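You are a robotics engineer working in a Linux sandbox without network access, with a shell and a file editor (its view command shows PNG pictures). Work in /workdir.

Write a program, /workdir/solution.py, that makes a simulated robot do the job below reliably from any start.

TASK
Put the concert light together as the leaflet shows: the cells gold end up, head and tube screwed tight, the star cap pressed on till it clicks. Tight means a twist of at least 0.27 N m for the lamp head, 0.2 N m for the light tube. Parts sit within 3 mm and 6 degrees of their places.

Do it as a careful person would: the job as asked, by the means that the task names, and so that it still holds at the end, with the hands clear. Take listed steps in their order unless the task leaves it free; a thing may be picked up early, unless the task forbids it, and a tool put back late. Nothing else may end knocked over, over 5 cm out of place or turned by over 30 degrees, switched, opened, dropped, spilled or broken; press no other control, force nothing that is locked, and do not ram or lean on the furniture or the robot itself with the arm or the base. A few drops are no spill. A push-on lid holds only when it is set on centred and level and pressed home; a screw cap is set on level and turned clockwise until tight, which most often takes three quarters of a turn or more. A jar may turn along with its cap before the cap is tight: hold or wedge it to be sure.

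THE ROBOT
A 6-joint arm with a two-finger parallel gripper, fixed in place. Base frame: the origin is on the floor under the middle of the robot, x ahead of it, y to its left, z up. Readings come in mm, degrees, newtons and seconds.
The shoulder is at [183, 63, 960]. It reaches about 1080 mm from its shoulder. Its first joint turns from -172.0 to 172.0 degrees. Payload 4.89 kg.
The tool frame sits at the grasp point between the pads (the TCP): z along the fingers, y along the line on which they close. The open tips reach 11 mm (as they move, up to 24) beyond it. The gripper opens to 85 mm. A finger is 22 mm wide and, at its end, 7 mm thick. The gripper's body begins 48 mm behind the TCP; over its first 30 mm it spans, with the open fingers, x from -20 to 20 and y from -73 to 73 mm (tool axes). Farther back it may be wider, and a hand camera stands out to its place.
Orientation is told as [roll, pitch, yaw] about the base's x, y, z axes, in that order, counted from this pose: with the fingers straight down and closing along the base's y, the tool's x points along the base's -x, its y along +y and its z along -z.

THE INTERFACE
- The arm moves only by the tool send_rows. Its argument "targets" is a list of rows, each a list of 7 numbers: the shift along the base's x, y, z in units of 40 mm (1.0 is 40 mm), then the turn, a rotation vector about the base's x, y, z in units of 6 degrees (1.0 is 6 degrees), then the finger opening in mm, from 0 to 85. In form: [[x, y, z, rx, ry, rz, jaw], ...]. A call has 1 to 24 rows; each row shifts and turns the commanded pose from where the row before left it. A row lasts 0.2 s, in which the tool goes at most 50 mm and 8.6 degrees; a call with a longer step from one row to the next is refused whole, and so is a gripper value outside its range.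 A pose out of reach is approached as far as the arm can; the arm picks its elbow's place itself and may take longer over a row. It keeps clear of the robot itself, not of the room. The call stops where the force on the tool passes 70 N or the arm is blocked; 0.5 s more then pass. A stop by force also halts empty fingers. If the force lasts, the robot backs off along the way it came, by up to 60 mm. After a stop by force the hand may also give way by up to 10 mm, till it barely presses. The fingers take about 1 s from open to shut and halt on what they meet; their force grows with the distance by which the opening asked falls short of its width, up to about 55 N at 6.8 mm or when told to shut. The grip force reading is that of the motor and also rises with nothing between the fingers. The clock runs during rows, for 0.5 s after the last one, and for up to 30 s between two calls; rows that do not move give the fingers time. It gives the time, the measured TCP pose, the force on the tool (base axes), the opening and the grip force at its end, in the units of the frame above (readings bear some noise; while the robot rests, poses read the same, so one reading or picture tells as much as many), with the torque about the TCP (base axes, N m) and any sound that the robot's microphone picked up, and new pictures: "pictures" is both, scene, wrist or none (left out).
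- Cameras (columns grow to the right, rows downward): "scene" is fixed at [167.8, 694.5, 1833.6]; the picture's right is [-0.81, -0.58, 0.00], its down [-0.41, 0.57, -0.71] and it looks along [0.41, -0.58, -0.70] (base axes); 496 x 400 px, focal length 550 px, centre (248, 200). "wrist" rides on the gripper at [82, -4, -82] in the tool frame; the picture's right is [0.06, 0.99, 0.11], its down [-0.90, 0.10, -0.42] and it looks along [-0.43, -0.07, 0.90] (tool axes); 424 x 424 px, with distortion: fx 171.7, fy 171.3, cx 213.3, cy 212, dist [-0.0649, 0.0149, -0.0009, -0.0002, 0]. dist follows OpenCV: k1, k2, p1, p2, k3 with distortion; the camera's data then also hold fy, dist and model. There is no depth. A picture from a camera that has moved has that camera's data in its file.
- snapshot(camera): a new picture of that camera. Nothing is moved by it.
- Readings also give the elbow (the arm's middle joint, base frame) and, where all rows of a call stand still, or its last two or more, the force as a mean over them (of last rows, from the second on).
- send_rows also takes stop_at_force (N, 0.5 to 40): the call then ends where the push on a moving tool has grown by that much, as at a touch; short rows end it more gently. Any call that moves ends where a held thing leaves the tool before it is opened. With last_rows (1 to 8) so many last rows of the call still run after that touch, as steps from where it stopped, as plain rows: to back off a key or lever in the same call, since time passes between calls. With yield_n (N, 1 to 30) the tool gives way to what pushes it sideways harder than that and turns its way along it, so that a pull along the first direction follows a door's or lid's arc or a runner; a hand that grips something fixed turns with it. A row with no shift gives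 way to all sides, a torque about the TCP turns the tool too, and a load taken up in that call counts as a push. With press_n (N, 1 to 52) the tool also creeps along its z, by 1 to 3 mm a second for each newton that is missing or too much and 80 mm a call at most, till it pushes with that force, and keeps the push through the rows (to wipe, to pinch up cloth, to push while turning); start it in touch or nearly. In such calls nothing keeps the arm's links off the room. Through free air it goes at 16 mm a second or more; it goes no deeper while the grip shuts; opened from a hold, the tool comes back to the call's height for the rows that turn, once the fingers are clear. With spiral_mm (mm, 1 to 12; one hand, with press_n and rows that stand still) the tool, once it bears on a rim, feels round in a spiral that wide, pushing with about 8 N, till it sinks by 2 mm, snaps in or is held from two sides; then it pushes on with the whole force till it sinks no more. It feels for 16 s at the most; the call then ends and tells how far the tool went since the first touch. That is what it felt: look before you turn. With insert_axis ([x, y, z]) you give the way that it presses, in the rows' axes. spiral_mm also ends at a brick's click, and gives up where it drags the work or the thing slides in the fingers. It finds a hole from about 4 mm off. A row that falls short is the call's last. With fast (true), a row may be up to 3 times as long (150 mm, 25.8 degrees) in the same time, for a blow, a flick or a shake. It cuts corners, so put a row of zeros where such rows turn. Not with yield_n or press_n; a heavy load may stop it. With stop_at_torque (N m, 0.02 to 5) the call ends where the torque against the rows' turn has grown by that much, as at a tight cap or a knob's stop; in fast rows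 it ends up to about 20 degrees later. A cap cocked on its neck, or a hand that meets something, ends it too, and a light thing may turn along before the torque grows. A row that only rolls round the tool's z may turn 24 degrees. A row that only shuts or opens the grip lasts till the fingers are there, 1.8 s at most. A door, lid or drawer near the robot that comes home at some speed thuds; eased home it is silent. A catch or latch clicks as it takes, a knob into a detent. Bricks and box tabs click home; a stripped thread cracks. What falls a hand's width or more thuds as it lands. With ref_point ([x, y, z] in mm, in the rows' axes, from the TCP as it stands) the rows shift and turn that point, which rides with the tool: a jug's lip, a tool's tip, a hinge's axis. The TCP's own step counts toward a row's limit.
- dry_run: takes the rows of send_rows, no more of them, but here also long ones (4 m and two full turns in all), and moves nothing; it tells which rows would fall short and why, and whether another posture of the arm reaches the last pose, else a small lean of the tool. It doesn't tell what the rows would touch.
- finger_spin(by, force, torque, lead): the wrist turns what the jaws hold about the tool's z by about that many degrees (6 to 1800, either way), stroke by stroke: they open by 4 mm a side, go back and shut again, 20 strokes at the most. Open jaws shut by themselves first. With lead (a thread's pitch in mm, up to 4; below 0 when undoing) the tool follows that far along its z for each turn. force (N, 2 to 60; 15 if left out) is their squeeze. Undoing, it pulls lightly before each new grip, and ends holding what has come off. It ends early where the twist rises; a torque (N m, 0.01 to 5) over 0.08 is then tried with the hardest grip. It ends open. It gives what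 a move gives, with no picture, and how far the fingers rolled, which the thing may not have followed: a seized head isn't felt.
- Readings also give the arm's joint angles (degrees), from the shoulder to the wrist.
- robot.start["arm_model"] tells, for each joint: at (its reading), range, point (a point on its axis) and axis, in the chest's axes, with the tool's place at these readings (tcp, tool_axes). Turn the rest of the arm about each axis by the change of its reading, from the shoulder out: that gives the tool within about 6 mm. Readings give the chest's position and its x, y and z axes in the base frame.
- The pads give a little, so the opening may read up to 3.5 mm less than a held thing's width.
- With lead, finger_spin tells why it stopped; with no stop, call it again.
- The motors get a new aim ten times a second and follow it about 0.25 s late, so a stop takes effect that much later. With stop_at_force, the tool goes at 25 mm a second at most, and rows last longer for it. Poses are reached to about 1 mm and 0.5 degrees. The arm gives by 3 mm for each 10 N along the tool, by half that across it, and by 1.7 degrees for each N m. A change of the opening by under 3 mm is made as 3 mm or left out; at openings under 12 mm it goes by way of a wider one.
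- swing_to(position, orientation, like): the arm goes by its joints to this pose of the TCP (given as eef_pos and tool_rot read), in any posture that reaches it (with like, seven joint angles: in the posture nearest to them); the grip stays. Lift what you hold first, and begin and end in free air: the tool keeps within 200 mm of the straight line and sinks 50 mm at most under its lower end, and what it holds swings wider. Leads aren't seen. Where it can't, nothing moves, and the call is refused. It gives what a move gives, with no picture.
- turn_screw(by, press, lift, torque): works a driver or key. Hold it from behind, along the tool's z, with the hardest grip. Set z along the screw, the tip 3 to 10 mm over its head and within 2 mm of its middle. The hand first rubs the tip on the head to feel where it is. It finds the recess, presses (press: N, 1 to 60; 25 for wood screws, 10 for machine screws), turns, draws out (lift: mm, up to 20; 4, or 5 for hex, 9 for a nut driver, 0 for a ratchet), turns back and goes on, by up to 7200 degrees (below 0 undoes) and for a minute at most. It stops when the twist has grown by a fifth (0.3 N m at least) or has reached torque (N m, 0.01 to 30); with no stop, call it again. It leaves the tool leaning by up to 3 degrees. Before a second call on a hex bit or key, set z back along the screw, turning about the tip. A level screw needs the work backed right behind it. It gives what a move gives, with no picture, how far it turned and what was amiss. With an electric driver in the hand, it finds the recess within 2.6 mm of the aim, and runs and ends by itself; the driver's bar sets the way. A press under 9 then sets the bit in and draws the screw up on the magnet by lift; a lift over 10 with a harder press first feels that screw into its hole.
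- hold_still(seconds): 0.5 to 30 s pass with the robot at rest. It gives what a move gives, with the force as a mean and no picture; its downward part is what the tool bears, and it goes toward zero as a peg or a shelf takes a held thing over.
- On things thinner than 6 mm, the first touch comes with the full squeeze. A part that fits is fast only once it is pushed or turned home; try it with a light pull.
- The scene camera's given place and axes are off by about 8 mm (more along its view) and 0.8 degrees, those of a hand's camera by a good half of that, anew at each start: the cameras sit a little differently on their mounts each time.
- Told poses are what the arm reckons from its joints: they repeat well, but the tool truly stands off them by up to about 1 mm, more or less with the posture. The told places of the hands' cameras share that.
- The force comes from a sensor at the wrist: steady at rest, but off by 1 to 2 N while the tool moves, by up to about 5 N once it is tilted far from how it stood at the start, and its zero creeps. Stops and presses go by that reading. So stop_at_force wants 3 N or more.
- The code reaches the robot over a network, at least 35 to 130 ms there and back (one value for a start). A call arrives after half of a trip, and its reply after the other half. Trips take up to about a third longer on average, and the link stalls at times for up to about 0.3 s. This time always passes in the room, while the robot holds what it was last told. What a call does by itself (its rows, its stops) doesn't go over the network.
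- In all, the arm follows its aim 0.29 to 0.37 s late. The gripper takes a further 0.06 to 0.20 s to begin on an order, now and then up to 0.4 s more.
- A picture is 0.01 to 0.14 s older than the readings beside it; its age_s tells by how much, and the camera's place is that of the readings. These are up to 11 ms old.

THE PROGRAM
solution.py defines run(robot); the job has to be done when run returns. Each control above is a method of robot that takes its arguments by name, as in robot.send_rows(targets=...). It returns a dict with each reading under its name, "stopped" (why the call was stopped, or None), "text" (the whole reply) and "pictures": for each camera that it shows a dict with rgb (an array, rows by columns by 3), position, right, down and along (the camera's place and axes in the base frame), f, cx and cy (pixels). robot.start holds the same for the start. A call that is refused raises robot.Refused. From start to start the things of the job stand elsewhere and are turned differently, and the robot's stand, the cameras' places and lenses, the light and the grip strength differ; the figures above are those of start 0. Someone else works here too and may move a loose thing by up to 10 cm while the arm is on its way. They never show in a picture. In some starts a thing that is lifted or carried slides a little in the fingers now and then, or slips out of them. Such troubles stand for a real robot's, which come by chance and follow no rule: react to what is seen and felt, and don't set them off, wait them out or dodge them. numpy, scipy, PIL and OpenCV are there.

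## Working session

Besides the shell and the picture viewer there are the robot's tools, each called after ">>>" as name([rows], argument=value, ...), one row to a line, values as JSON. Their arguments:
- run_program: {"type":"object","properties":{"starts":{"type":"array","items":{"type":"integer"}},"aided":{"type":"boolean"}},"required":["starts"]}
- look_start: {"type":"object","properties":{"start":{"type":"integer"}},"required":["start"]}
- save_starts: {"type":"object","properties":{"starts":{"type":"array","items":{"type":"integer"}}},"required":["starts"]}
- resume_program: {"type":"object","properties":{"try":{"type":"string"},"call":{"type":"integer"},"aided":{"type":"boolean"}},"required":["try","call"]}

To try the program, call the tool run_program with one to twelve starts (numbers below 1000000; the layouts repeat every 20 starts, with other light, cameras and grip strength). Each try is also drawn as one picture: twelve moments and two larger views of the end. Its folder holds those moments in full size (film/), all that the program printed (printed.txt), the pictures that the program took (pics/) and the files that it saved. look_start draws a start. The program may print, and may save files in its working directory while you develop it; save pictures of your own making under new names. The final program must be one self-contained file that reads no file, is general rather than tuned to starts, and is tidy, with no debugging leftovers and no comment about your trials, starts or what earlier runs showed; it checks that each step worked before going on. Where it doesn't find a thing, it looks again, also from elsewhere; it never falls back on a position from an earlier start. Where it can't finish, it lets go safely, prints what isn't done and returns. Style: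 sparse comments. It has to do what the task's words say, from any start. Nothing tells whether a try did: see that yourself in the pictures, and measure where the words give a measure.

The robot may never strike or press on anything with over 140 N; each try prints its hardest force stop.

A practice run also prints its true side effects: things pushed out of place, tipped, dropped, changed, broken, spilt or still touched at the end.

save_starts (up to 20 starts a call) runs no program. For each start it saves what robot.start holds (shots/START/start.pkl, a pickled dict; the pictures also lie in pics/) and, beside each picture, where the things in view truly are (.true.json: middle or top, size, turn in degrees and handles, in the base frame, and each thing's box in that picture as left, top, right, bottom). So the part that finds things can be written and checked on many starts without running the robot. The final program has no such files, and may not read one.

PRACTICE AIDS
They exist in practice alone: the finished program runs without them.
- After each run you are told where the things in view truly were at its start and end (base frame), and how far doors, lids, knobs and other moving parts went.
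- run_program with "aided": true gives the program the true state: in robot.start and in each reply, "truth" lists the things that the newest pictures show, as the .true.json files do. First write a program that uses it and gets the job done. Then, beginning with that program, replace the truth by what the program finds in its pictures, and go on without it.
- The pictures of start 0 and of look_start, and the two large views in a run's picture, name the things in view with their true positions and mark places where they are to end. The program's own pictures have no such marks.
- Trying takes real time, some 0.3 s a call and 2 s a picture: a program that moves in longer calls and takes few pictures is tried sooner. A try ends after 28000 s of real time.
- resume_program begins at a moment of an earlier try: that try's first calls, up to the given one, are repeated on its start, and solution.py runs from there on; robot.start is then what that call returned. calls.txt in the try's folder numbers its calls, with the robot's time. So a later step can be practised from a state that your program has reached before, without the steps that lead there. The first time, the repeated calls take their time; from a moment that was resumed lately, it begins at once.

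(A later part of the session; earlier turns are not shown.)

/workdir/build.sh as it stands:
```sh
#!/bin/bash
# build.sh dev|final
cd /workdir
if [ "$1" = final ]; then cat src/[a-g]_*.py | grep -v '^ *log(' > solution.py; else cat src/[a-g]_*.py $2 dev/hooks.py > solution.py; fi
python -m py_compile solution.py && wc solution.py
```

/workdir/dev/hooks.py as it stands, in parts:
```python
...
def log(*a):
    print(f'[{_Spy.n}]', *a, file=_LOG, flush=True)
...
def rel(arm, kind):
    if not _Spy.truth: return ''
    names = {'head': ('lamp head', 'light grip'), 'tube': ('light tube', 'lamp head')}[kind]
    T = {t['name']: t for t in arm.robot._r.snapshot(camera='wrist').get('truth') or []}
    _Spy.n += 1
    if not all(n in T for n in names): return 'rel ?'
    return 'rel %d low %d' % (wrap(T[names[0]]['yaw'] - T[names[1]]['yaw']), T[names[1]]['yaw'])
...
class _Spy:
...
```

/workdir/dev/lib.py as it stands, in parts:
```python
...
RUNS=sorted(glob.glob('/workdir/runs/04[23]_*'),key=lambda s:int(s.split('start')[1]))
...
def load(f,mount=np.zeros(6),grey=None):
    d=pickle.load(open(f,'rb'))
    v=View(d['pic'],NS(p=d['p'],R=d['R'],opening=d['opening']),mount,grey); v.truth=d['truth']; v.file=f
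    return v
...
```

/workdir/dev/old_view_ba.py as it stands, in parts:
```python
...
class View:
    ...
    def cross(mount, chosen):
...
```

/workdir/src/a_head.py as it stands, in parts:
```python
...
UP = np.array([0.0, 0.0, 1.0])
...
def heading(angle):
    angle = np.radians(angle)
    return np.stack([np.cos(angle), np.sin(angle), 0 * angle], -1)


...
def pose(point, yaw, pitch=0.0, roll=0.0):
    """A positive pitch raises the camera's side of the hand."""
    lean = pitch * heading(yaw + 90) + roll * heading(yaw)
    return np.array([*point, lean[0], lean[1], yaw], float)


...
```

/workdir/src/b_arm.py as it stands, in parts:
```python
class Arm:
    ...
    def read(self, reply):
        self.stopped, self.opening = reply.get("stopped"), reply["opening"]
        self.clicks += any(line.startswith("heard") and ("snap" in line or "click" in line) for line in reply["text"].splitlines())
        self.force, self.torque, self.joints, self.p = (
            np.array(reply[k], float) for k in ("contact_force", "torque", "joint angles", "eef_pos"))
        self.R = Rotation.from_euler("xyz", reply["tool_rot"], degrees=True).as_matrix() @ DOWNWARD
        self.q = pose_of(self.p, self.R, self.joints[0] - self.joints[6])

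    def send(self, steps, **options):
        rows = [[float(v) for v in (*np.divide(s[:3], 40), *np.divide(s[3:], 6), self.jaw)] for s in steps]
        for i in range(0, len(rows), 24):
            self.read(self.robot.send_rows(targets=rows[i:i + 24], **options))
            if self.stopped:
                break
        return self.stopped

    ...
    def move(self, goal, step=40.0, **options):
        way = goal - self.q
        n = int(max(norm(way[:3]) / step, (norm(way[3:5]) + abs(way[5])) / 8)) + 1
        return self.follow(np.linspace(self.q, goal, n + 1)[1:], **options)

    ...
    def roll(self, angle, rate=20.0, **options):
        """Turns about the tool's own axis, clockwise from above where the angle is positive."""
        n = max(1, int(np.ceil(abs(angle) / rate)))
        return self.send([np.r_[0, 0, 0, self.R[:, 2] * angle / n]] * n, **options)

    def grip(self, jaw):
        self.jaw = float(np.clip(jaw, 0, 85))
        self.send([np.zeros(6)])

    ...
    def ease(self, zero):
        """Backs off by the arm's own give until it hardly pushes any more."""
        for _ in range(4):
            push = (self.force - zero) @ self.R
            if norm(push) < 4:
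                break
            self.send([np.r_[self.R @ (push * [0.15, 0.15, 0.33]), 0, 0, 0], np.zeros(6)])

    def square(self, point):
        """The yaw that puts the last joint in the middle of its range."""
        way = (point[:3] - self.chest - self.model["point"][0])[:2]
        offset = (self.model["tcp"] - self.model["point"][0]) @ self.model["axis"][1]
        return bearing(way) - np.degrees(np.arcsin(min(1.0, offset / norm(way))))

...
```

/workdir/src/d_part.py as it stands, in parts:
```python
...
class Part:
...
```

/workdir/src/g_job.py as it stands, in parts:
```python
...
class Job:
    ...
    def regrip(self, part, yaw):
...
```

```bash
cd /workdir && sed 's/np.float64//g; s/array//g' runs/052_start19/log.txt | head -30; ls runs/052_start19 | head -40; ls runs/052_start19/film
```

```text
[18]    spot ['grip'] [((1.22), ([ 619.4, -173.4,  795.5]), ([0., 0., 1.])), ((0.47), ([1030.3, -541.2,  800.5]), ([0., 0., 1.]))]
[18]    spot ['head'] [((1.0), ([ 654.4, -299.5,  769. ]), ([0., 0., 1.])), ((0.82), ([ 659. , -300.6,  767. ]), ([ 0.88, -0.48,  0.  ]))]
[18]    spot ['grip'] [((1.37), ([ 619.6, -173.3,  796.3]), ([0., 0., 1.])), ((0.46), ([1035.9, -551.1,  797.2]), ([0., 0., 1.]))]
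[18]    spot ['head'] [((1.1), ([ 654.4, -299.3,  769.2]), ([0., 0., 1.])), ((0.89), ([ 659.4, -300.5,  765.8]), ([ 0.88, -0.47,  0.  ]))]
[18] bearings [ 1.41  0.21  3.09 -0.18 -0.1  -0.54] scale 0.97 table 748.9
[18]    spot ['head'] [((1.1), ([ 654.4, -299.3,  769.2]), ([0., 0., 1.])), ((0.88), ([ 658. , -303.4,  765. ]), ([ 1.  , -0.08,  0.  ]))]
[18]    spot ['tube'] [((1.2), ([ 698.5, -184. ,  763.2]), ([-0.15, -0.99,  0.  ])), ((0.6), ([ 700.5, -162.6,  800.4]), ([0., 0., 1.]))]
[18]    spot ['cap'] [((1.31), ([ 495.3, -334.1,  755.6]), ([0., 0., 1.])), ((1.13), ([ 495.2, -334. ,  761. ]), ([ 0.,  0., -1.]))]
[18]    spot ['rod'] [((1.26), ([539. , -56.8, 799. ]), ([0., 0., 1.]))]
[18]    spot ['cell 1', 'cell 2', 'cell 3'] [((0.91), ([536.4,  62.7, 773.4]), ([0., 0., 1.])), ((0.89), ([537.3,  23.7, 774.1]), ([0., 0., 1.])), ((0.8), ([539.6, -16.3, 774.2]), ([0., 0., 1.]))]
[27]    spot ['tube'] [((1.41), ([ 699.2, -184.5,  764.6]), ([-0.12, -0.99,  0.  ])), ((0.55), ([ 697.7, -182.8,  800.5]), ([ 0.,  0., -1.]))]
[27] found tube err [ 0.2  0.5 -0.4] tilt 90
[27] SETBACK there is no room to grasp the tube
[47]    spot ['head'] [((1.26), ([ 654.4, -299.5,  769.3]), ([0., 0., 1.])), ((0.98), ([ 657.1, -303.8,  765.2]), ([ 0.98, -0.21,  0.  ]))]
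[47]    spot ['tube'] [((1.2), ([ 699. , -184.2,  764. ]), ([-0.13, -0.99,  0.  ])), ((0.61), ([ 695.9, -189.3,  801.6]), ([ 0.,  0., -1.]))]
[47]    spot ['cap'] [((1.3), ([ 495.7, -334.3,  756. ]), ([0., 0., 1.])), ((1.0), ([ 495.7, -334.1,  762.1]), ([ 0.,  0., -1.]))]
[47]    spot ['rod'] [((1.3), ([539.6, -56.7, 798.7]), ([0., 0., 1.]))]
[47]    spot ['cell 1', 'cell 2', 'cell 3'] [((1.14), ([540. , -16.2, 773.3]), ([0., 0., 1.])), ((1.14), ([538.3,  61.4, 773.5]), ([0., 0., 1.])), ((1.09), ([539.2,  22.7, 773.9]), ([0., 0., 1.])), ((0.38), ([ 492.7, -789.4,  773.8]), ([0., 0., 1.]))]
[56]    spot ['tube'] [((1.42), ([ 699. , -184.3,  764.9]), ([-0.12, -0.99,  0.  ])), ((0.57), ([ 697.5, -182.3,  801.9]), ([ 0.,  0., -1.]))]
[56] found tube err [ 0.   0.7 -0.1] tilt 90
[56] SETBACK there is no room to grasp the tube
[76]    spot ['head'] [((1.12), ([ 654.1, -299.4,  769. ]), ([0., 0., 1.])), ((0.94), ([ 658.6, -303.2,  764.9]), ([1.  , 0.01, 0.  ]))]
[76]    spot ['tube'] [((1.24), ([ 698.9, -184. ,  763.7]), ([-0.13, -0.99,  0.  ])), ((0.65), ([ 693.6, -199.4,  801.3]), ([ 0.,  0., -1.]))]
[76]    spot ['cap'] [((1.34), ([ 495.5, -334. ,  755.8]), ([0., 0., 1.])), ((1.13), ([ 495.2, -333.8,  761.3]), ([ 0.,  0., -1.]))]
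[76]    spot ['rod'] [((1.3), ([539.5, -56.6, 798.6]), ([0., 0., 1.]))]
[76]    spot ['cell 1', 'cell 2', 'cell 3'] [((0.91), ([538.5, -15.3, 773.3]), ([0., 0., 1.])), ((0.9), ([537.6,  23.4, 773.6]), ([0., 0., 1.])), ((0.88), ([536.5,  62.2, 773.7]), ([0., 0., 1.])), ((0.76), ([1140.3,  345.9,  756. ]), ([0.73, 0.68, 0.  ]))]
[85]    spot ['tube'] [((1.43), ([ 699.1, -184.4,  764.8]), ([-0.12, -0.99,  0.  ])), ((0.56), ([ 698. , -182.7,  800.7]), ([ 0.,  0., -1.]))]
[85] found tube err [ 0.1  0.6 -0.2] tilt 90
[85] SETBACK there is no room to grasp the tube
[105]    spot ['head'] [((1.23), ([ 654.2, -299.5,  769.3]), ([0., 0., 1.])), ((0.94), ([ 659. , -300.8,  766.3]), ([ 0.97, -0.22,  0.  ]))]
000_prepare.survey.pkl
001_prepare.survey.pkl
002_prepare.survey.pkl
003_prepare.survey.pkl
004_prepare.survey.pkl
005_prepare.survey.pkl
006_prepare.ready.find.pkl
007_prepare.ready.find.pkl
008_prepare.ready.find.pkl
009_prepare.survey.pkl
010_prepare.survey.pkl
011_prepare.survey.pkl
012_prepare.survey.pkl
013_prepare.survey.pkl
014_prepare.survey.pkl
015_prepare.ready.find.pkl
016_prepare.ready.find.pkl
017_prepare.ready.find.pkl
018_prepare.survey.pkl
019_prepare.survey.pkl
020_prepare.survey.pkl
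021_prepare.survey.pkl
022_prepare.survey.pkl
023_prepare.survey.pkl
024_prepare.ready.find.pkl
025_prepare.ready.find.pkl
026_prepare.ready.find.pkl
027_prepare.survey.pkl
028_prepare.survey.pkl
029_prepare.survey.pkl
030_prepare.survey.pkl
031_prepare.survey.pkl
032_prepare.survey.pkl
033_prepare.ready.find.pkl
034_prepare.ready.find.pkl
035_prepare.ready.find.pkl
036_prepare.survey.pkl
037_prepare.survey.pkl
038_prepare.survey.pkl
039_prepare.survey.pkl
00_0s.png
01_19s.png
02_43s.png
03_59s.png
04_86s.png
05_97s.png
06_114s.png
07_135s.png
08_164s.png
09_194s.png
10_216s.png
11_247s.png
```

```bash
cd /workdir && ls runs/052_start14 | grep -v pkl; cat runs/052_start14/printed.txt; for r in runs/04[4-9]* runs/05[01]*; do echo "== $r"; grep -hE 'tight|stroke|undo|wedge' $r/log.txt 2>/dev/null | sed 's/np.float64//g; s/array//g' | cut -c1-150 | head -22; done | head -150
```

```text
calls.txt
film
film.png
log.txt
moves.txt
pics
printed.txt
solution.py
The concert light is put together.
== runs/044_start1
[222]   stroke head 852.3 1.2 tw 0.01 rel -61 low -99
[231]   stroke head 852.1 1.2 tw 0.04 rel 0 low -101
[241]   stroke head 852.5 1.6 tw 0.04 rel 61 low -102
[250]   stroke head 852.3 0.5 tw 0.16 rel -62 low 82
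[273]   tighten lean 5.7 F [  3.  -1. -39.] tw 0.17 rel -72 low 80
[276]   tighten lean 6.6 F [  2.  -7. -40.] tw 0.47 rel -80 low 77
[278]   tighten lean 7.0 F [  1.  -6. -41.] tw 0.65 rel -86 low 71
== runs/044_start12
[233]   stroke head 862.5 1.1 tw 0.04 rel 32 low -92
[242]   stroke head 863.1 1.2 tw 0.05 rel 93 low -94
[251]   stroke head 862.6 2.0 tw 0.04 rel 156 low -97
[260]   stroke head 863.0 1.0 tw 0.17 rel -42 low 161
[278]   tighten lean 5.6 F [  4.  -3. -40.] tw 0.2 rel -50 low 157
[281]   tighten lean 6.4 F [  4.  -6. -39.] tw 0.29 rel -50 low 147
[284]   tighten lean 7.1 F [  2.  -8. -40.] tw 0.23 rel -49 low 137
[287]   tighten lean 7.7 F [ -5. -11. -38.] tw 0.99 rel -49 low 132
[289]   tighten lean 7.8 F [ -5. -10. -40.] tw 0.44 rel -49 low 122
[291]   tighten lean 7.6 F [ -5. -16. -39.] tw 1.57 rel -50 low 116
== runs/044_start4
[239]   stroke head 859.0 1.2 tw 0.03 rel -6 low -101
[250]   stroke head 859.5 1.5 tw 0.04 rel 56 low -102
[259]   stroke head 859.7 1.4 tw 0.04 rel 117 low -103
[268]   stroke head 860.4 0.7 tw 0.16 rel -58 low 132
[286]   tighten lean 6.5 F [  4.  -5. -39.] tw 0.23 rel -63 low 125
[288]   tighten lean 6.6 F [  4.  -7. -39.] tw 0.33 rel -63 low 114
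[290]   tighten lean 6.4 F [ -1.  -5. -40.] tw 0.19 rel -63 low 102
[293]   tighten lean 7.3 F [ -2.  -5. -40.] tw 0.07 rel -63 low 90
[296]   tighten lean 7.6 F [ -1. -10. -35.] tw 0.77 rel -63 low 86
[299]   tighten lean 8.1 F [ -6.  -8. -34.] tw 0.46 rel -63 low 85
== runs/044_start7
[260]   stroke head 861.2 1.1 tw 0.03 rel -149 low -106
[271]   stroke head 860.8 1.1 tw 0.03 rel -88 low -107
[281]   stroke head 860.9 1.3 tw 0.03 rel -27 low -108
[291]   stroke head 860.6 0.3 tw 0.17 rel -163 low 89
[309]   tighten lean 5.4 F [  5.  -1. -40.] tw 0.5 rel -163 low 79
[312]   tighten lean 6.4 F [  6.  -4. -39.] tw 0.22 rel -163 low 68
[315]   tighten lean 7.0 F [  6. -10. -39.] tw 1.29 rel -164 low 62
== runs/045_start6
[63] stroke 0.03 rel -107 low -93
[73] stroke 0.04 rel -46 low -94
[83] stroke 0.16 rel 24 low -104
[92] stroke 0.17 rel 11 low -29
== runs/046_start6
[75] stroke 0.03 rel -120 low -93
[85] stroke 0.02 rel -59 low -94
[94] stroke 0.18 rel 13 low -106
[103] stroke 0.15 rel 3 low -36
== runs/047_start13
[64] stroke 0.02 rel 38 low -88
[73] stroke 0.04 rel 99 low -89
[82] stroke 0.03 rel 162 low -90
[91] stroke 0.12 rel 100 low 37
== runs/047_start15
[66] stroke 0.03 rel 159 low -99
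[75] stroke 0.02 rel -141 low -99
[90] stroke 0.02 rel -79 low -100
[100] stroke 0.23 rel -9 low -111
== runs/048_start6
[59] stroke 0.03 rel 53 low -92
[68] stroke 0.04 rel 113 low -93
[77] stroke 0.04 rel 173 low -94
[86] stroke 0.15 rel 20 low 118
== runs/049_start6
== runs/050_start6
[423] stroke 0.04 rel -180 low -93
[437] stroke 0.06 rel -120 low -93
[449] stroke 0.18 rel -41 low -112
[458] stroke 0.17 rel -46 low -46
== runs/051_start18
```

```bash
cd /workdir && sed -n 1,90p dev/undo.py; grep -l undo runs/*/printed.txt runs/*/log.txt 2>/dev/null
```

```text
import pickle
import numpy as np
import cv2
from scipy.spatial.transform import Rotation as Rot

LOG = open('log.txt', 'w')
R0 = np.diag([-1.0, 1.0, -1.0])

def rz(a): return Rot.from_euler('z', a, degrees=True).as_matrix()
def ry(a): return Rot.from_euler('y', a, degrees=True).as_matrix()
def rx(a): return Rot.from_euler('x', a, degrees=True).as_matrix()

class Arm:
    def __init__(s, robot):
        s.robot = robot
        s.jaw = 85.0 if robot.start['opening'] > 80 else robot.start['opening']
        s.take(robot.start)
        s.n = 0
    def take(s, r):
        s.r = r
        s.p = np.array(r['eef_pos'], float)
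        s.R = Rot.from_euler('xyz', r['tool_rot'], degrees=True).as_matrix() @ R0
        return r
    def move(s, p=None, R=None, jaw=None, step=45, turn=8, **kw):
        p = s.p if p is None else np.array(p, float)
        R = s.R if R is None else R
        if jaw is not None: s.jaw = jaw
        d = p - s.p
        w = np.degrees(Rot.from_matrix(R @ s.R.T).as_rotvec())
        n = int(max(1, np.ceil(np.linalg.norm(d) / step), np.ceil(np.linalg.norm(w) / turn)))
        rows = [[*(d / n / 40), *(w / n / 6), s.jaw]] * n
        for i in range(0, n, 24):
            r = s.take(s.robot.send_rows(targets=[list(map(float, x)) for x in rows[i:i + 24]], **kw))
            if r['stopped']: 
                pass
                break
        return r
    def shot(s, name, cam='wrist'):
        r = s.robot.snapshot(camera=cam)
        pic = r['pictures'][cam]
        pickle.dump(dict(pic=pic, p=s.p, R=s.R, truth=r.get('truth'), opening=s.r['opening']), open(f'{s.n:02d}_{name}.pkl', 'wb'))
        s.n += 1
        return r
    def grip(s, jaw):
        s.jaw = jaw
        return s.take(s.robot.send_rows(targets=[[0, 0, 0, 0, 0, 0, jaw]]))
    def say(s, name):
        r = s.r
        extra = [l[:30] if l.startswith("stopped in") else l for l in r['text'].split('\n') if l.split(':')[0] not in ('time', 'eef_pos', 'tool_rot', 'contact_force', 'torque', 'opening', 'grasp_force', 'joint angles', 'elbow', 'chest position', 'chest axes', 'mean force', "joints allow a turn about the tool's z of")]
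        print(name, r['time'], r['eef_pos'], r['tool_rot'], 'F', r['contact_force'], 'T', r['torque'], 'o', r['opening'], r['grasp_force'], extra, file=LOG, flush=True)
    def truth(s, tag, *names):
        r = s.shot(tag)
        out = {t['name']: t for t in r['truth'] if t['name'] in names}
        if len(out) < len(names):
            r = s.shot(tag, 'scene')
            out.update({t['name']: t for t in r['truth'] if t['name'] in names})
        print('  truth', tag, [(n, t['centre'], t['yaw'], t['tilt'], t['foot_top_z']) for n, t in out.items()], file=LOG, flush=True)
        return out.get(names[0])
    def rel(s, top, low):
        r = s.shot('rel')
        T = {t['name']: t for t in r['truth']}
        if top not in T or low not in T:
            T.update({t['name']: t for t in s.shot('rel', 'scene')['truth']})
        if top in T and low in T:
            print('   rel', (T[top]['yaw'] - T[low]['yaw'] + 180) % 360 - 180, 'low yaw', T[low]['yaw'], 'tilt', T[low]['tilt'], T[top]['tilt'], 'z', T[top]['centre'], file=LOG, flush=True)

def run(robot):
    a = Arm(robot)
    a.jaw = 0
    N = ('lamp head', 'light grip')
    foot = np.array([591, -209, 765.])
    undo = True
    a.take(robot.send_rows(targets=[[0] * 7] * 6, press_n=2))
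    a.grip(70)
    a.move([591, -209, 930], rz(-60) @ R0)
    R = rz(-100 if undo else 100) @ R0
    a.move([591, -209, 930], R)
    a.move([591, -209, 858], R)
    a.grip(0)
    a.rel(*N)
    u = -a.R[:, 1]; u[2] = 0; ax = np.cross([0, 0, 1], u)
    a.take(robot.send_rows(targets=[[0, 0, 0, *(ax * 1 / 6), 0]] * 4, ref_point=list(foot - a.p)))
    for tq in (.2, .3, .4, .5, .7, 1) if undo else (1, 1.3, 1.6, 2, 2.5):
        for k in range(12):
            f = -np.dot(a.r['contact_force'], u)
            if f > min(32, 20 * tq): break
            a.take(robot.send_rows(targets=[[*(u * 1.2 / 40), 0, 0, 0, 0]]))
        a.take(robot.send_rows(targets=[[0] * 7] * 6, press_n=30))
        a.take(robot.send_rows(targets=[[0, 0, 0, *(a.R[:, 2] * (-.3 if undo else .5)), 0]] * 14, press_n=30, stop_at_torque=tq)); a.say(f'turn {tq}')
        a.rel(*N)
```

```bash
cd /workdir && sed 's/np.float64//g; s/array//g' runs/052_start14/log.txt | grep -E 'bearings|inspect|DONE' | cut -c1-160; sed -n '340,346p;556,562p' runs/052_start14/calls.txt | cut -c1-150; python - <<'E'
import pickle,glob
for f in sorted(glob.glob('/workdir/shots/*/start.pkl'))[:2]:
    d=pickle.load(open(f,'rb')); print(d.keys()); print(d['text'][:600])
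E
grep -E 'screw.roll' runs/052_start14/moves.txt | cut -c1-200
```

```text
[18] bearings [ 2.59  1.62  7.97 -0.24  0.03  0.15] scale 1.016 table 736.9
[66]    inspect grip [ 0.23  0.25 -0.24] spin 123 0.6 0.81 err [ 0.   0.1 -0.7] tilt 0
[66] DONE prepare tube
[114]    inspect cell 1 [-0.09  0.26 -0.65] spin 0 0.64 0.66 err [-0.2 -0.2 -0.7] tilt 0
[114]    inspect grip [ 0.2   0.   -0.28] spin -1 0.55 0.78 err [ 0.3  0.  -0.9] tilt 0
[114] DONE mount cell 1
[166]    inspect cell 2 [ 0.44 -0.14 -0.41] spin 0 0.58 0.62 err [ 0.3  0.3 -0.7] tilt 0
[166]    inspect grip [-0.   -0.12  0.1 ] spin 2 0.56 0.72 err [ 0.2  0.  -0.8] tilt 0
[166] DONE mount cell 2
[218]    inspect cell 3 [ 0.32 -0.23 -0.29] spin 0 0.63 0.64 err [ 0.2 -0.5 -0.5] tilt 0
[218]    inspect grip [-0.01 -0.06  0.28] spin 0 0.56 0.67 err [ 0.1 -0.1 -0.6] tilt 0
[218] DONE mount cell 3
[573]    inspect head [ 0.18  0.03 -0.28] spin 0 0.6 0.62 err [-0.5  0.1  0. ] tilt 0
[573] DONE mount head
[629]    inspect rod [-0.65 -0.16  0.37] spin 0 0.5 0.91 err [-1.3 -0.  -0.4] tilt 0
[629] DONE mount rod
[954]    inspect tube [-0.22 -0.25  0.12] spin 0 0.59 0.24 err [0.3 0.1 0.2] tilt 0
[954] DONE mount tube
[1048]    inspect cap [ 0.22 -0.19 -0.48] spin 0 0.58 0.75 err [-0.5 -0.2 -0.8] tilt 0
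[1048] DONE mount cap
340 540.2 s send_rows
341 545.0 s send_rows
342 546.1 s hold_still
343 547.2 s hold_still
344 547.4 s snapshot
345 548.5 s send_rows
346 549.6 s send_rows
556 788.6 s hold_still
557 788.8 s snapshot
558 790.5 s send_rows
559 791.7 s send_rows
560 792.8 s send_rows
561 793.9 s send_rows
562 795.0 s send_rows
dict_keys(['stopped', 'text', 'time', 'eef_pos', 'tool_rot', 'contact_force', 'torque', 'opening', 'grasp_force', 'joint angles', 'elbow', 'chest position', 'chest axes', 'pictures', 'arm_model'])
time: 0.0
eef_pos: [399.1, -367.3, 1074.4]
tool_rot: [0.0, 0.0, 0.0]
contact_force: [0.0, 0.0, 0.0]
torque: [0.0, 0.0, 0.0]
opening: 85.1
grasp_force: 0.0
joint angles: [-62.8, -0.6, 0.0, 100.7, 100.1, 90.0, -62.8]
elbow: [64.0, 6.8, 1385.0]
chest position: [0.0, -0.0, 960.1]
chest axes: [[1.0, 0.0001, 0.0], [-0.0001, 1.0, 0.0], [0.0, 0.0, 1.0]]
dict_keys(['stopped', 'text', 'time', 'eef_pos', 'tool_rot', 'contact_force', 'torque', 'opening', 'grasp_force', 'joint angles', 'elbow', 'chest position', 'chest axes', 'pictures', 'arm_model'])
time: 0.0
eef_pos: [344.9, -505.1, 1045.8]
tool_rot: [0.0, 0.0, 0.0]
contact_force: [0.0, 0.0, 0.0]
torque: [0.0, 0.0, 0.0]
opening: 85.1
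grasp_force: 0.2
joint angles: [-73.9, 11.2, 0.0, 92.0, 103.1, 90.0, -73.9]
elbow: [89.9, -77.1, 1376.8]
chest position: [-0.0, 0.0, 959.9]
chest axes: [[1.0, 0.0, 0.0], [0.0, 1.0, 0.0], [0.0, 0.0, 1.0]]
262 mount.fasten.screw.roll 411.1 [630.6, -48.4, 852.6] [0.0, -0.1, -168.4] F [-2.8, 0.1, 21.2] T [0.05, 0.25, 0.03] o 38.1 
275 mount.fasten.screw.roll 433.7 [630.5, -48.8, 852.5] [-0.2, -0.1, -168.4] F [-4.0, 1.1, 21.4] T [0.11, 0.31, 0.05] o 38.1 
288 mount.fasten.screw.roll 455.5 [631.1, -48.1, 852.5] [0.1, -0.1, -168.3] F [-2.4, 0.4, 23.3] T [0.12, 0.31, 0.12] o 38.1 
303 mount.fasten.screw.roll 480.4 [631.2, -48.2, 853.8] [-0.1, -0.5, -168.1] F [-1.4, 2.0, 23.7] T [0.13, 0.26, 0.1] o 38.1 
315 mount.fasten.screw.roll 501.4 [630.5, -47.8, 853.3] [-0.3, -0.5, -168.1] F [-4.9, 1.6, 22.1] T [0.32, 0.25, 0.11] o 38.1 
328 mount.fasten.screw.roll 523.0 [630.4, -47.8, 854.0] [-0.2, 0.2, -168.4] F [-4.1, 1.1, 23.8] T [-0.06, 0.11, 0.15] o 38.1 
341 mount.fasten.screw.roll 545.0 [631.3, -47.7, 854.0] [0.0, -0.2, -167.9] F [-3.2, 1.7, 22.8] T [-0.01, 0.21, 0.16] o 38.1 
678 mount.fasten.screw.roll 977.9 [630.9, -48.3, 955.7] [-0.1, 0.1, -168.2] F [-1.4, -1.0, 21.5] T [0.15, 0.21, 0.02] o 34.0 
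691 mount.fasten.screw.roll 999.7 [630.2, -48.6, 955.9] [-0.2, 0.1, -168.4] F [-1.9, -0.2, 23.8] T [0.21, 0.42, 0.03] o 32.4 
704 mount.fasten.screw.roll 1021.5 [631.0, -47.7, 954.6] [-0.3, 0.4, -168.4] F [-1.9, -0.1, 20.8] T [0.21, 0.29, 0.15] o 34.0 
717 mount.fasten.screw.roll 1043.6 [631.3, -48.2, 956.1] [0.2, -0.2, -168.2] F [-1.0, -0.1, 22.6] T [0.15, 0.21, 0.09] o 34.0 
729 mount.fasten.screw.roll 1063.9 [631.3, -47.5, 956.1] [0.0, 0.0, -167.9] F [-1.6, 0.2, 23.0] T [0.23, 0.11, 0.16] o 32.4 
742 mount.fasten.screw.roll 1085.5 [631.3, -47.8, 956.3] [-0.1, -0.1, -168.1] F [-1.6, 1.6, 22.7] T [0.39, 0.31, 0.21] o 33.5 
754 mount.fasten.screw.roll 1105.9 [630.8, -47.8, 955.7] [0.0, 0.1, -168.0] F [-2.9, 1.0, 23.2] T [0.27, 0.28, 0.12] o 34.0 
```

```bash
cd /workdir && cat > dev/x_t1.py <<'E'


def run(robot):
    job = Job(robot); arm = job.arm
    job.room.table = 736.9
    part = Part('head', np.array([630.3, -48.0, 736.9 + 82 * 1.016]), UP, 1.016)
    arm.grip(55)
    _Spy.truth = robot.snapshot(camera='wrist')['truth']
    pivot = np.r_[part.foot[:2], job.room.table + 18]
    for k, (press, way) in enumerate([(40, 1)] * 4 + [(40, -1)] * 4):
        zero = job.regrip(part, arm.square(part.foot) + 90 - 25 * k)
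        home, side = arm.p, heading(arm.q[5] + 70)
        for _ in range(4):
            for _ in range(14):
                wedge = np.cross(arm.p - pivot, zero[0] - arm.force) / 1000 + zero[1] - arm.torque
                if wedge @ np.cross(UP, side) > 1.3 or norm(arm.q[3:5]) > 10:
                    break
                arm.send([np.r_[0, 0, 0, np.cross(UP, side) * 0.8], np.zeros(6)], ref_point=list(pivot - arm.p), press_n=press)
            tw = []
            for _ in range(3):
                arm.roll(4 * way, 4, press_n=press)
                tw.append(round((zero[1] - arm.torque) @ arm.R[:, 2], 2))
            log('   tighten', way, 'lean', round(norm(arm.q[3:5]), 1), 'F', ((zero[0] - arm.force) @ arm.R).round(), 'tw', tw, rel(arm, part.kind))
        arm.move(pose(home, arm.q[5]), step=4)
        arm.ease(zero[0])
E
./build.sh dev dev/x_t1.py
```

```text
 1214  7446 61119 solution.py
```

>>> resume_program(try="052_start14", call=560, aided=true)

```text
start 14: the program ran to its end; ended at 1093 s after 293 calls; force stops 0; side effects: wr head is still touched; picture: runs/053_start14/film.png
truly, at the start (base frame, mm): slim cell middle [594.0, 123.0, 763.0], turned -158.0 degrees; slim cell middle [584.0, 84.0, 763.0], turned 25.0 degrees; slim cell middle [575.0, 44.0, 763.0], turned -166.0 degrees; glitter rod middle [565.0, 3.0, 789.0], turned -123.0 degrees; lamp head middle [634.0, -183.0, 759.0], turned -23.0 degrees; light tube middle [527.0, -177.0, 753.0], turned -66.0 degrees; star cap middle [674.0, -302.0, 746.0], turned -13.0 degrees; light grip middle [630.0, -48.0, 787.0], turned -87.0 degrees
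truly, at the end (base frame, mm): glitter rod middle [565.0, 3.0, 789.0], turned -123.0 degrees; lamp head middle [630.0, -47.0, 842.0], turned -69.0 degrees; light tube middle [540.0, -360.0, 792.0], turned 41.0 degrees; star cap middle [674.0, -302.0, 746.0], turned -13.0 degrees; light grip middle [630.0, -47.0, 787.0], turned 44.0 degrees; cell holder middle [580.0, 64.0, 748.0], turned -103.0 degrees; leaflet middle [788.0, 77.0, 869.0], turned -84.0 degrees
```

```bash
cd /workdir && sed 's/np.float64//g; s/array//g' runs/053_start14/log.txt
```

```text
[24]    tighten 1 lean 9.1 F [-3. 10. 34.] tw [(0.32), (0.27), (0.26)] rel -142 low 6
[29]    tighten 1 lean 9.9 F [ 2. 13. 36.] tw [(0.34), (0.38), (0.39)] rel -143 low 1
[33]    tighten 1 lean 9.9 F [ 5. 12. 36.] tw [(0.36), (0.42), (0.46)] rel -143 low -6
[37]    tighten 1 lean 9.5 F [ 5. 10. 34.] tw [(0.41), (0.34), (0.34)] rel -144 low -9
[61]    tighten 1 lean 8.3 F [-8. 10. 35.] tw [(0.23), (0.48), (0.35)] rel -145 low -12
[66]    tighten 1 lean 9.1 F [-4. 13. 37.] tw [(0.23), (0.33), (0.3)] rel -144 low -19
[70]    tighten 1 lean 8.7 F [ 1. 12. 37.] tw [(0.37), (0.33), (0.33)] rel -145 low -24
[74]    tighten 1 lean 8.6 F [ 3. 14. 34.] tw [(0.27), (0.34), (0.32)] rel -145 low -27
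[98]    tighten 1 lean 7.5 F [-4. 13. 35.] tw [(0.29), (0.29), (0.37)] rel -146 low -33
[102]    tighten 1 lean 7.2 F [-2. 13. 37.] tw [(0.29), (0.28), (0.25)] rel -147 low -39
[107]    tighten 1 lean 8.0 F [ 4. 16. 35.] tw [(0.27), (0.29), (0.27)] rel -146 low -44
[111]    tighten 1 lean 7.7 F [ 8. 17. 37.] tw [(0.37), (0.34), (0.38)] rel -147 low -47
[135]    tighten 1 lean 8.3 F [-2. 16. 38.] tw [(0.4), (0.37), (0.37)] rel -148 low -53
[141]    tighten 1 lean 9.1 F [ 4. 18. 36.] tw [(0.23), (0.28), (0.32)] rel -148 low -59
[145]    tighten 1 lean 9.0 F [ 8. 17. 39.] tw [(0.36), (0.31), (0.44)] rel -148 low -63
[149]    tighten 1 lean 8.2 F [14. 18. 37.] tw [(0.38), (0.57), (0.51)] rel -149 low -67
[172]    tighten -1 lean 5.8 F [-10.   9.  40.] tw [(-0.17), (-0.31), (-0.32)] rel -148 low -60
[178]    tighten -1 lean 6.9 F [-16.   5.  40.] tw [(-0.36), (-0.48), (-0.47)] rel -144 low -55
[182]    tighten -1 lean 7.0 F [-14.   3.  39.] tw [(-0.55), (-0.47), (-0.45)] rel -140 low -47
[186]    tighten -1 lean 7.1 F [-15.  -1.  39.] tw [(-0.36), (-0.54), (-0.6)] rel -138 low -39
[206]    tighten -1 lean 5.4 F [-9. 10. 36.] tw [(-0.18), (-0.16), (-0.13)] rel -140 low -29
[211]    tighten -1 lean 6.0 F [-11.  10.  36.] tw [(-0.18), (-0.09), (-0.36)] rel -138 low -24
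[216]    tighten -1 lean 6.9 F [-17.   8.  41.] tw [(-0.52), (-0.45), (-0.43)] rel -132 low -19
[220]    tighten -1 lean 6.6 F [-16.   2.  40.] tw [(-0.53), (-0.47), (-0.34)] rel -130 low -10
[241]    tighten -1 lean 6.5 F [-9. 18. 37.] tw [(-0.36), (-0.36), (-0.45)] rel -129 low -1
[245]    tighten -1 lean 6.7 F [-13.  17.  38.] tw [(-0.37), (-0.38), (-0.31)] rel -126 low 5
[249]    tighten -1 lean 6.5 F [-14.  10.  35.] tw [(-0.1), (-0.09), (-0.23)] rel -127 low 10
[253]    tighten -1 lean 6.5 F [-17.   8.  38.] tw [(-0.28), (-0.41), (-0.42)] rel -121 low 15
[277]    tighten -1 lean 6.2 F [-8. 15. 38.] tw [(-0.25), (-0.15), (-0.25)] rel -123 low 26
[281]    tighten -1 lean 5.9 F [-9. 12. 36.] tw [(-0.24), (-0.31), (-0.17)] rel -118 low 30
[287]    tighten -1 lean 7.2 F [-11.  13.  40.] tw [(-0.33), (-0.38), (-0.43)] rel -113 low 34
[291]    tighten -1 lean 7.2 F [-14.  11.  37.] tw [(-0.46), (-0.52), (-0.49)] rel -109 low 39
[293] cpu 1
```

```bash
cd /workdir && cat > dev/z1.py <<'E'
exec(open('/workdir/dev/lib.py').read())
import re
for r in RUNS+sorted(glob.glob('/workdir/runs/044_*'))+['/workdir/runs/052_start14']:
    F=sorted(glob.glob(r+'/*.pkl')); H=G=None; C=[]; S={}
    out=None; outt=None
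    for f in F:
        T=pickle.load(open(f,'rb')).get('truth') or []
        d={}
        for t in T: d.setdefault(t['name'],[]).append(t); S.setdefault(t['name'],t['size'])
        if 'light grip' in d:
            g=d['light grip'][0]
            cs=[c for c in d.get('slim cell',[]) if np.hypot(*(np.subtract(c['centre'],g['centre'])[:2]))<10]
            if len(cs)==3: C=[round(c['centre'][2]-g['centre'][2],1) for c in cs]
            if 'lamp head' in d:
                h=d['lamp head'][0]
                if np.hypot(*(np.subtract(h['centre'],g['centre'])[:2]))<3 and g['tilt']<1: out=h['centre'][2]-g['centre'][2]
    try: s=sum(max(S[k]) for k in ('light tube','glitter rod','light grip','cell holder'))/(108+95+90+170)
    except KeyError: continue
    L=open(r+'/log.txt').read()
    rel=[m for m in re.findall(r'(stroke \w+|tighten).*tw \(?(?:np.float64\()?(-?[\d.]+)\)? rel (-?\d+)',L)]
    k=[i for i,m in enumerate(rel) if m[0]=='stroke tube']
    hd=rel[:k[0]] if k else rel
    j=max([i for i,m in enumerate(hd) if m[0].startswith('stroke')],default=0)
    print(r[-11:],round(s,3),'head',out and round(out-55*s,2),'cells',[round(c-35.6*s,2) for c in C],' '.join(f'{m[2]}({m[1]})' for m in hd[j:j+9]))
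E
OMP_NUM_THREADS=1 python dev/z1.py
```

```text
/042_start0 1.002 head -0.12 cells [-0.68, -0.68, -0.68] 145(0.22) 140(0.21) 134(0.38) 131(0.5) 128(0.74)
/043_start1 0.991 head -0.52 cells [-0.29, -0.29, -0.29] -60(0.16) -68(0.4) -67(0.49) -68(0.45)
/043_start2 0.957 head -0.62 cells [-1.06, -1.06, -1.06] -136(0.14) -140(0.13) -142(0.15) -145(0.25) -148(0.25) -150(0.16) -154(0.25) -155(0.4) -158(0.3)
/042_start3 1.076 head -0.16 cells [-0.29, -0.29, -0.29] 102(0.17) 97(0.2) 92(0.4) 88(0.52) 88(0.31) 88(0.31) 85(0.46)
/043_start4 1.035 head 0.1 cells [0.17, 0.17, 0.17] -55(0.14) -60(0.12) -62(0.31) -62(0.52) -62(0.11) -62(0.82)
/042_start5 1.015 head 0.17 cells [-0.14, -0.14, -0.14] -3(0.15) -11(0.21) -17(0.39) -22(0.66) -24(0.6)
/042_start6 0.987 head -0.29 cells [-1.14, -1.14, -1.14] 21(0.17) 18(0.19) 11(0.35) 8(0.39) 6(0.44) 5(0.37) 3(0.4) 1(0.37) 1(0.32)
/043_start7 0.989 head -0.41 cells [-0.22, -0.22, -0.22] -164(0.19) -164(0.42) -164(0.3) -164(0.29) -164(0.26) -164(1.41) -165(0.78)
/042_start8 0.989 head -0.41 cells [-1.22, -1.22, -1.22] 128(0.3) 126(0.08) 120(0.25) 119(0.25) 114(0.49) 111(0.47)
/042_start9 0.965 head None cells [] 
042_start10 0.944 head 0.09 cells [-0.6, -0.6, -0.6] -75(0.22) -84(0.33) -94(0.6) -101(0.56)
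042_start11 0.965 head -0.1 cells [-0.37, -0.37, -0.37] 113(0.23) 107(0.25) 103(0.35) 96(0.4) 92(0.43) 87(0.59) 83(0.58)
043_start12 1.0 head 0.0 cells [-0.6, -0.6, -0.6] -44(0.21) -48(0.16) -48(0.68) -48(0.95)
042_start13 0.933 head -0.32 cells [-0.22, -0.22, -0.22] 105(0.15) 99(0.16) 92(0.36) 88(0.31) 83(0.34) 77(0.37) 75(0.3) 73(0.28) 76(0.16)
042_start14 1.015 head -0.83 cells [-1.14, -1.14, -1.14] -77(0.2) -79(0.15) -83(0.27) -84(0.22) -89(0.36) -90(0.27) -92(0.36) -93(0.3) -95(0.36)
043_start15 0.965 head -0.1 cells [-0.37, -0.37, -0.37] -3(0.2) -11(0.21) -19(0.39) -26(0.63) -32(0.6)
043_start16 1.03 head -0.66 cells [-0.68, -0.68, -0.68] 30(0.23) 23(0.32) 16(0.59) 15(0.51)
043_start17 1.03 head 0.34 cells [0.32, 0.32, 0.32] -18(0.2) -23(0.18) -27(0.4) -30(0.37) -33(0.38) -33(0.29) -32(0.24) -36(0.33) -37(0.35)
043_start18 1.03 head 0.34 cells [-0.68, -0.68, -0.68] -42(0.29) -48(0.44) -57(0.59) -64(0.72)
043_start19 0.972 head 0.54 cells [0.4, 0.4, 0.4] 22(0.23) 18(0.12) 11(0.27) 8(0.33) 8(0.3) 6(0.33) 6(0.28) 1(0.37) 0(0.39)
/044_start1 0.991 head 4.48 cells [-0.29, -0.29, -0.29] -62(0.16) -72(0.17) -80(0.47) -86(0.65)
044_start12 1.0 head 4.0 cells [-0.6, -0.6, -0.6] -42(0.17) -50(0.2) -50(0.29) -49(0.23) -49(0.99) -49(0.44) -50(1.57)
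/044_start4 1.035 head 16.1 cells [-0.83, -0.83, -0.83] -58(0.16) -63(0.23) -63(0.33) -63(0.19) -63(0.07) -63(0.77) -63(0.46)
/044_start7 0.989 head 3.59 cells [-0.22, -0.22, -0.22] -163(0.17) -163(0.5) -163(0.22) -164(1.29)
052_start14 1.015 head -0.83 cells [-1.14, -1.14, -1.14] -102(0.06) -109(0.25) -108(0.06) -114(0.28) -114(0.11) -117(0.19) -118(0.05) -121(0.28) -123(0.24)
```

```bash
cd /workdir && cat > dev/z2.py <<'E'
exec(open('/workdir/dev/lib.py').read())
import re
for r in sorted(glob.glob('/workdir/runs/0[345]*_start*'),key=lambda s:(int(s.split('start')[1]),s)):
    if not os.path.exists(r+'/log.txt'): continue
    L=open(r+'/log.txt').read()
    rel=[m for m in re.findall(r'(stroke \w+|tighten).*tw \(?(?:np.float64\()?(-?[\d.]+)\)? rel (-?\d+)',L)]
    k=[i for i,m in enumerate(rel) if m[0]=='stroke tube']
    if sys.argv[1]=='tube':
        if not k: continue
        hd=rel[k[0]:]
    else:
        hd=rel[:k[0]] if k else rel
        if not hd or int(r.split('start')[1]) not in (1,4,7,12,16,14): continue
    j=max([i for i,m in enumerate(hd) if m[0].startswith('stroke')],default=0)
    print(r[-11:],' '.join(m[2] for m in hd[:j]),'|',' '.join(f'{m[2]}({m[1]})' for m in hd[j:j+7]))
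E
OMP_NUM_THREADS=1 python dev/z2.py tube;echo; OMP_NUM_THREADS=1 python dev/z2.py head
```

```text
/042_start0 -19 42 103 163 | 78(0.18) 77(0.22) 78(0.2) 78(0.37) 78(0.34) 78(0.5) 78(0.55)
/034_start1 142 -158 -97 | 147(0.15) 137(0.18) 135(0.48) 135(0.41)
/034_start2 -56 16 88 155 | 2(0.14) -7(0.21) -7(0.31) -7(0.43) -7(0.42)
/043_start2 -93 -18 50 122 | -3(0.16) -7(0.17) -11(0.34) -11(0.17) -11(0.37) -11(0.4) -11(0.27)
/034_start4 78 140 -159 | 30(0.16) 23(0.19) 20(0.38) 20(0.47) 20(0.36) 20(0.44)
/043_start4 115 176 -123 | 68(0.17) 63(0.16) 56(0.23) 56(0.27) 56(0.42) 55(0.47)
/034_start5 -77 -16 45 | 135(0.14) 127(0.19) 120(0.29) 117(0.52) 117(0.6)
/042_start5 -71 -11 50 | 139(0.14) 130(0.31) 123(0.35) 123(0.7) 122(0.77)
/042_start6 -119 -59 10 | 7(0.14) 7(0.19) 7(0.18) 7(0.32) 7(0.4) 7(0.37) 7(0.42)
/034_start7 -140 -79 -18 | -148(0.18) -154(0.11) -154(0.45) -154(0.38)
/043_start7 -131 -70 -9 | -142(0.18) -146(0.15) -146(0.28) -146(0.36) -145(0.35) -146(0.44) -145(0.48)
042_start10 6 67 128 | -147(0.24) -148(0.42) -148(0.44)
043_start12 37 99 159 | -42(0.22) -43(0.16) -42(0.25) -42(0.39) -42(0.45)
042_start13 98 159 -142 | 155(0.16) 155(0.37) 154(0.28) 154(0.39) 154(0.41)
042_start14 30 92 162 | 163(0.17) 162(0.22) 163(0.27) 163(0.26) 163(0.25) 163(0.4) 163(0.36)
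052_start14 -92 -31 45 42 41 42 | 42(-0.02) 42(0.06) 41(0.12) 41(0.01) 41(0.13) 41(0.02) 41(0.18)
043_start15 -71 -11 47 | 123(0.18) 119(0.19) 116(0.22) 115(0.3) 116(0.56) 115(0.46)
043_start16 -8 53 114 | -68(0.16) -72(0.26) -80(0.37) -80(0.3) -80(0.84) -80(0.69)
043_start17 -177 -117 -60 | -167(0.17) -168(0.18) -167(0.21) -167(0.2) -168(0.23) -167(0.27) -168(0.25)
043_start18 123 -177 -117 -55 | -169(0.29) -169(0.3) -169(0.42) -168(0.51)

/034_start1 -60 0 61 | -60(0.18) -68(0.31) -67(0.52) -68(0.33) -68(0.5)
/043_start1 -60 0 61 | -60(0.16) -68(0.4) -67(0.49) -68(0.45)
/044_start1 -61 0 61 | -62(0.16) -72(0.17) -80(0.47) -86(0.65)
/034_start4 -5 57 118 | -57(0.13) -63(0.14) -64(0.87) -63(0.58)
/043_start4 -4 57 119 | -55(0.14) -60(0.12) -62(0.31) -62(0.52) -62(0.11) -62(0.82)
/044_start4 -6 56 117 | -58(0.16) -63(0.23) -63(0.33) -63(0.19) -63(0.07) -63(0.77) -63(0.46)
/034_start7 -150 -88 -27 | -164(0.15) -164(0.42) -164(0.18) -164(1.39) -164(1.03)
/043_start7 -150 -89 -26 | -164(0.19) -164(0.42) -164(0.3) -164(0.29) -164(0.26) -164(1.41) -165(0.78)
/044_start7 -149 -88 -27 | -163(0.17) -163(0.5) -163(0.22) -164(1.29)
043_start12 32 94 156 | -44(0.21) -48(0.16) -48(0.68) -48(0.95)
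044_start12 32 93 156 | -42(0.17) -50(0.2) -50(0.29) -49(0.23) -49(0.99) -49(0.44) -50(1.57)
042_start14 152 -147 -65 | -77(0.2) -79(0.15) -83(0.27) -84(0.22) -89(0.36) -90(0.27) -92(0.36)
052_start14 139 -160 -82 -88 -94 -99 | -102(0.06) -109(0.25) -108(0.06) -114(0.28) -114(0.11) -117(0.19) -118(0.05)
043_start16 99 160 -139 | 30(0.23) 23(0.32) 16(0.59) 15(0.51)
```

```bash
cd /workdir && for r in 043_start1 044_start1; do echo == $r; sed 's/np.float64//g; s/array//g' runs/$r/log.txt | cut -c1-140 | head -42; done; diff runs/043_start1/solution.py runs/044_start1/solution.py | head -80
```

```text
== 043_start1
[55]   in hand cell [-0.   -0.29  0.  ] tilt 0 
[58]   in hand cell [-0.16  0.39  0.  ] tilt 0 
[62]   in hand cell [-0.15 -0.24 -0.3 ] tilt 0 
[69]   in hand cell [-0.27  0.32  0.3 ] tilt 0 
[70]   sunk cell 14.6 of 14.8 off [ 0.34 -0.08]
[71]   in hand cell [-0.45  0.41  0.4 ] tilt 0 
[76]   touch at 0.8
[77]   pressed to 0.7
[105]   in hand cell [-0.   -0.05 -0.  ] tilt 0 
[108]   in hand cell [-0.35  0.29 -0.1 ] tilt 0 
[112]   in hand cell [-0.65  0.53  0.2 ] tilt 0 
[116]   in hand cell [-0.69  0.43  0.1 ] tilt 0 
[117]   sunk cell 14.9 of 14.8 off [-0.08 -0.06]
[118]   in hand cell [-0.6   0.39  0.1 ] tilt 0 
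[123]   touch at 0.7
[124]   pressed to 0.4
[152]   in hand cell [0.   0.33 0.  ] tilt 1 
[155]   in hand cell [-0.39 -0.11  0.  ] tilt 0 
[158]   in hand cell [ 0.25  0.03 -0.7 ] tilt 0 
[164]   in hand cell [ 0.33 -0.3  -0.  ] tilt 1 
[165]   sunk cell 14.5 of 14.8 off [ 0.16 -0.06]
[166]   in hand cell [-0.17  0.06 -0.5 ] tilt 1 
[171]   touch at 0.8
[172]   pressed to 0.3
[201]   in hand head [ 0.   -0.17  0.  ] tilt 0 
[204]   in hand head [ 0.24  0.46 -0.1 ] tilt 0 
[206]   in hand head [-0.07  0.14 -0.2 ] tilt 0 
[214]   in hand head [ 0.05 -0.27 -0.2 ] tilt 0 
[215]   sunk head 7.6 of 7.9 off [0.2 0.2]
[216]   in hand head [-0.21 -0.36 -0.6 ] tilt 0 
[226]   stroke head 852.2 1.5 tw 0.04 rel -60 low -100
[236]   stroke head 851.3 1.0 tw 0.05 rel 0 low -101
[247]   stroke head 851.8 1.4 tw 0.04 rel 61 low -102
[258]   stroke head 851.9 0.5 tw 0.16 rel -60 low 80
[279]   tighten lean 6.0 F [  4.  -3. -40.] tw 0.4 rel -68 low 76
[282]   tighten lean 7.0 F [  4.  -6. -37.] tw 0.49 rel -67 low 65
[284]   tighten lean 7.3 F [  2.  -6. -40.] tw 0.45 rel -68 low 54
[289]   done rel -67 low 53
[315]   in hand rod [-0.   -0.32  0.  ] tilt 0 
[318]   in hand rod [-0.49 -0.25 -0.6 ] tilt 0 
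[321]   in hand rod [ 0.37 -0.13 -0.3 ] tilt 0 
[324]   in hand rod [-0.28  0.17 -0.3 ] tilt 0 
== 044_start1
[56]   in hand cell [0.   0.64 0.  ] tilt 1 
[59]   in hand cell [-0.76 -0.06 -0.29] tilt 0 
[63]   in hand cell [-0.82 -0.1   0.01] tilt 1 
[66]   in hand cell [ 0.18  0.35 -0.4 ] tilt 0 
[67]   sunk cell 14.1 of 14.8 off [-0.44 -0.4 ]
[68]   in hand cell [ 0.05  0.08 -0.1 ] tilt 0 
[73]   touch at 0.9
[74]   pressed to 0.6
[102]   in hand cell [-0.   -0.26  0.  ] tilt 1 
[105]   in hand cell [ 0.05 -0.13  0.3 ] tilt 1 
[108]   in hand cell [-0.8  -0.23 -0.2 ] tilt 0 
[115]   in hand cell [0.21 0.05 0.1 ] tilt 1 
[116]   sunk cell 15.3 of 14.8 off [-0.2  -0.53]
[117]   in hand cell [-0.74  0.73 -0.31] tilt 1 
[122]   touch at 0.7
[123]   pressed to 0.8
[150]   in hand cell [-0.    0.25  0.  ] tilt 0 
[153]   in hand cell [-0.19 -0.22 -0.5 ] tilt 0 
[156]   in hand cell [ 0.14  0.03 -0.3 ] tilt 0 
[164]   in hand cell [ 0.13  0.19 -0.1 ] tilt 0 
[165]   sunk cell 14.3 of 14.8 off [-0.31 -0.1 ]
[166]   in hand cell [ 0.27  0.24 -0.3 ] tilt 0 
[171]   touch at 0.9
[172]   pressed to 0.6
[201]   in hand head [-0.  -0.4  0. ] tilt 0 
[204]   in hand head [ 0.5  -0.35  0.2 ] tilt 0 
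[206]   in hand head [ 0.01 -0.63 -0.1 ] tilt 0 
[213]   in hand head [ 0.27 -0.   -0.4 ] tilt 0 
[214]   sunk head 7.6 of 7.9 off [ 0.17 -0.08]
[215]   in hand head [ 0.31  0.09 -0.6 ] tilt 0 
[222]   stroke head 852.3 1.2 tw 0.01 rel -61 low -99
[231]   stroke head 852.1 1.2 tw 0.04 rel 0 low -101
[241]   stroke head 852.5 1.6 tw 0.04 rel 61 low -102
[250]   stroke head 852.3 0.5 tw 0.16 rel -62 low 82
[273]   tighten lean 5.7 F [  3.  -1. -39.] tw 0.17 rel -72 low 80
[276]   tighten lean 6.6 F [  2.  -7. -40.] tw 0.47 rel -80 low 77
[278]   tighten lean 7.0 F [  1.  -6. -41.] tw 0.65 rel -86 low 71
[282]   done rel -82 low 66
[285] cpu 5
525c525
<         mouth = grip.top + 7.5 * grip.scale * heading(self.spin + 120 * k)
---
>         mouth = grip.top + 7.5 * grip.scale * heading(self.spin + 120 * (k + 1))
623c623
<     for step in [lambda k=k: job.fit_cell(k) for k in range(3)] + [job.fit_head, job.fit_rod, job.fit_tube, job.fit_cap]:
---
>     for step in [lambda k=k: job.fit_cell(k) for k in range(3)] + [job.fit_head]:
```

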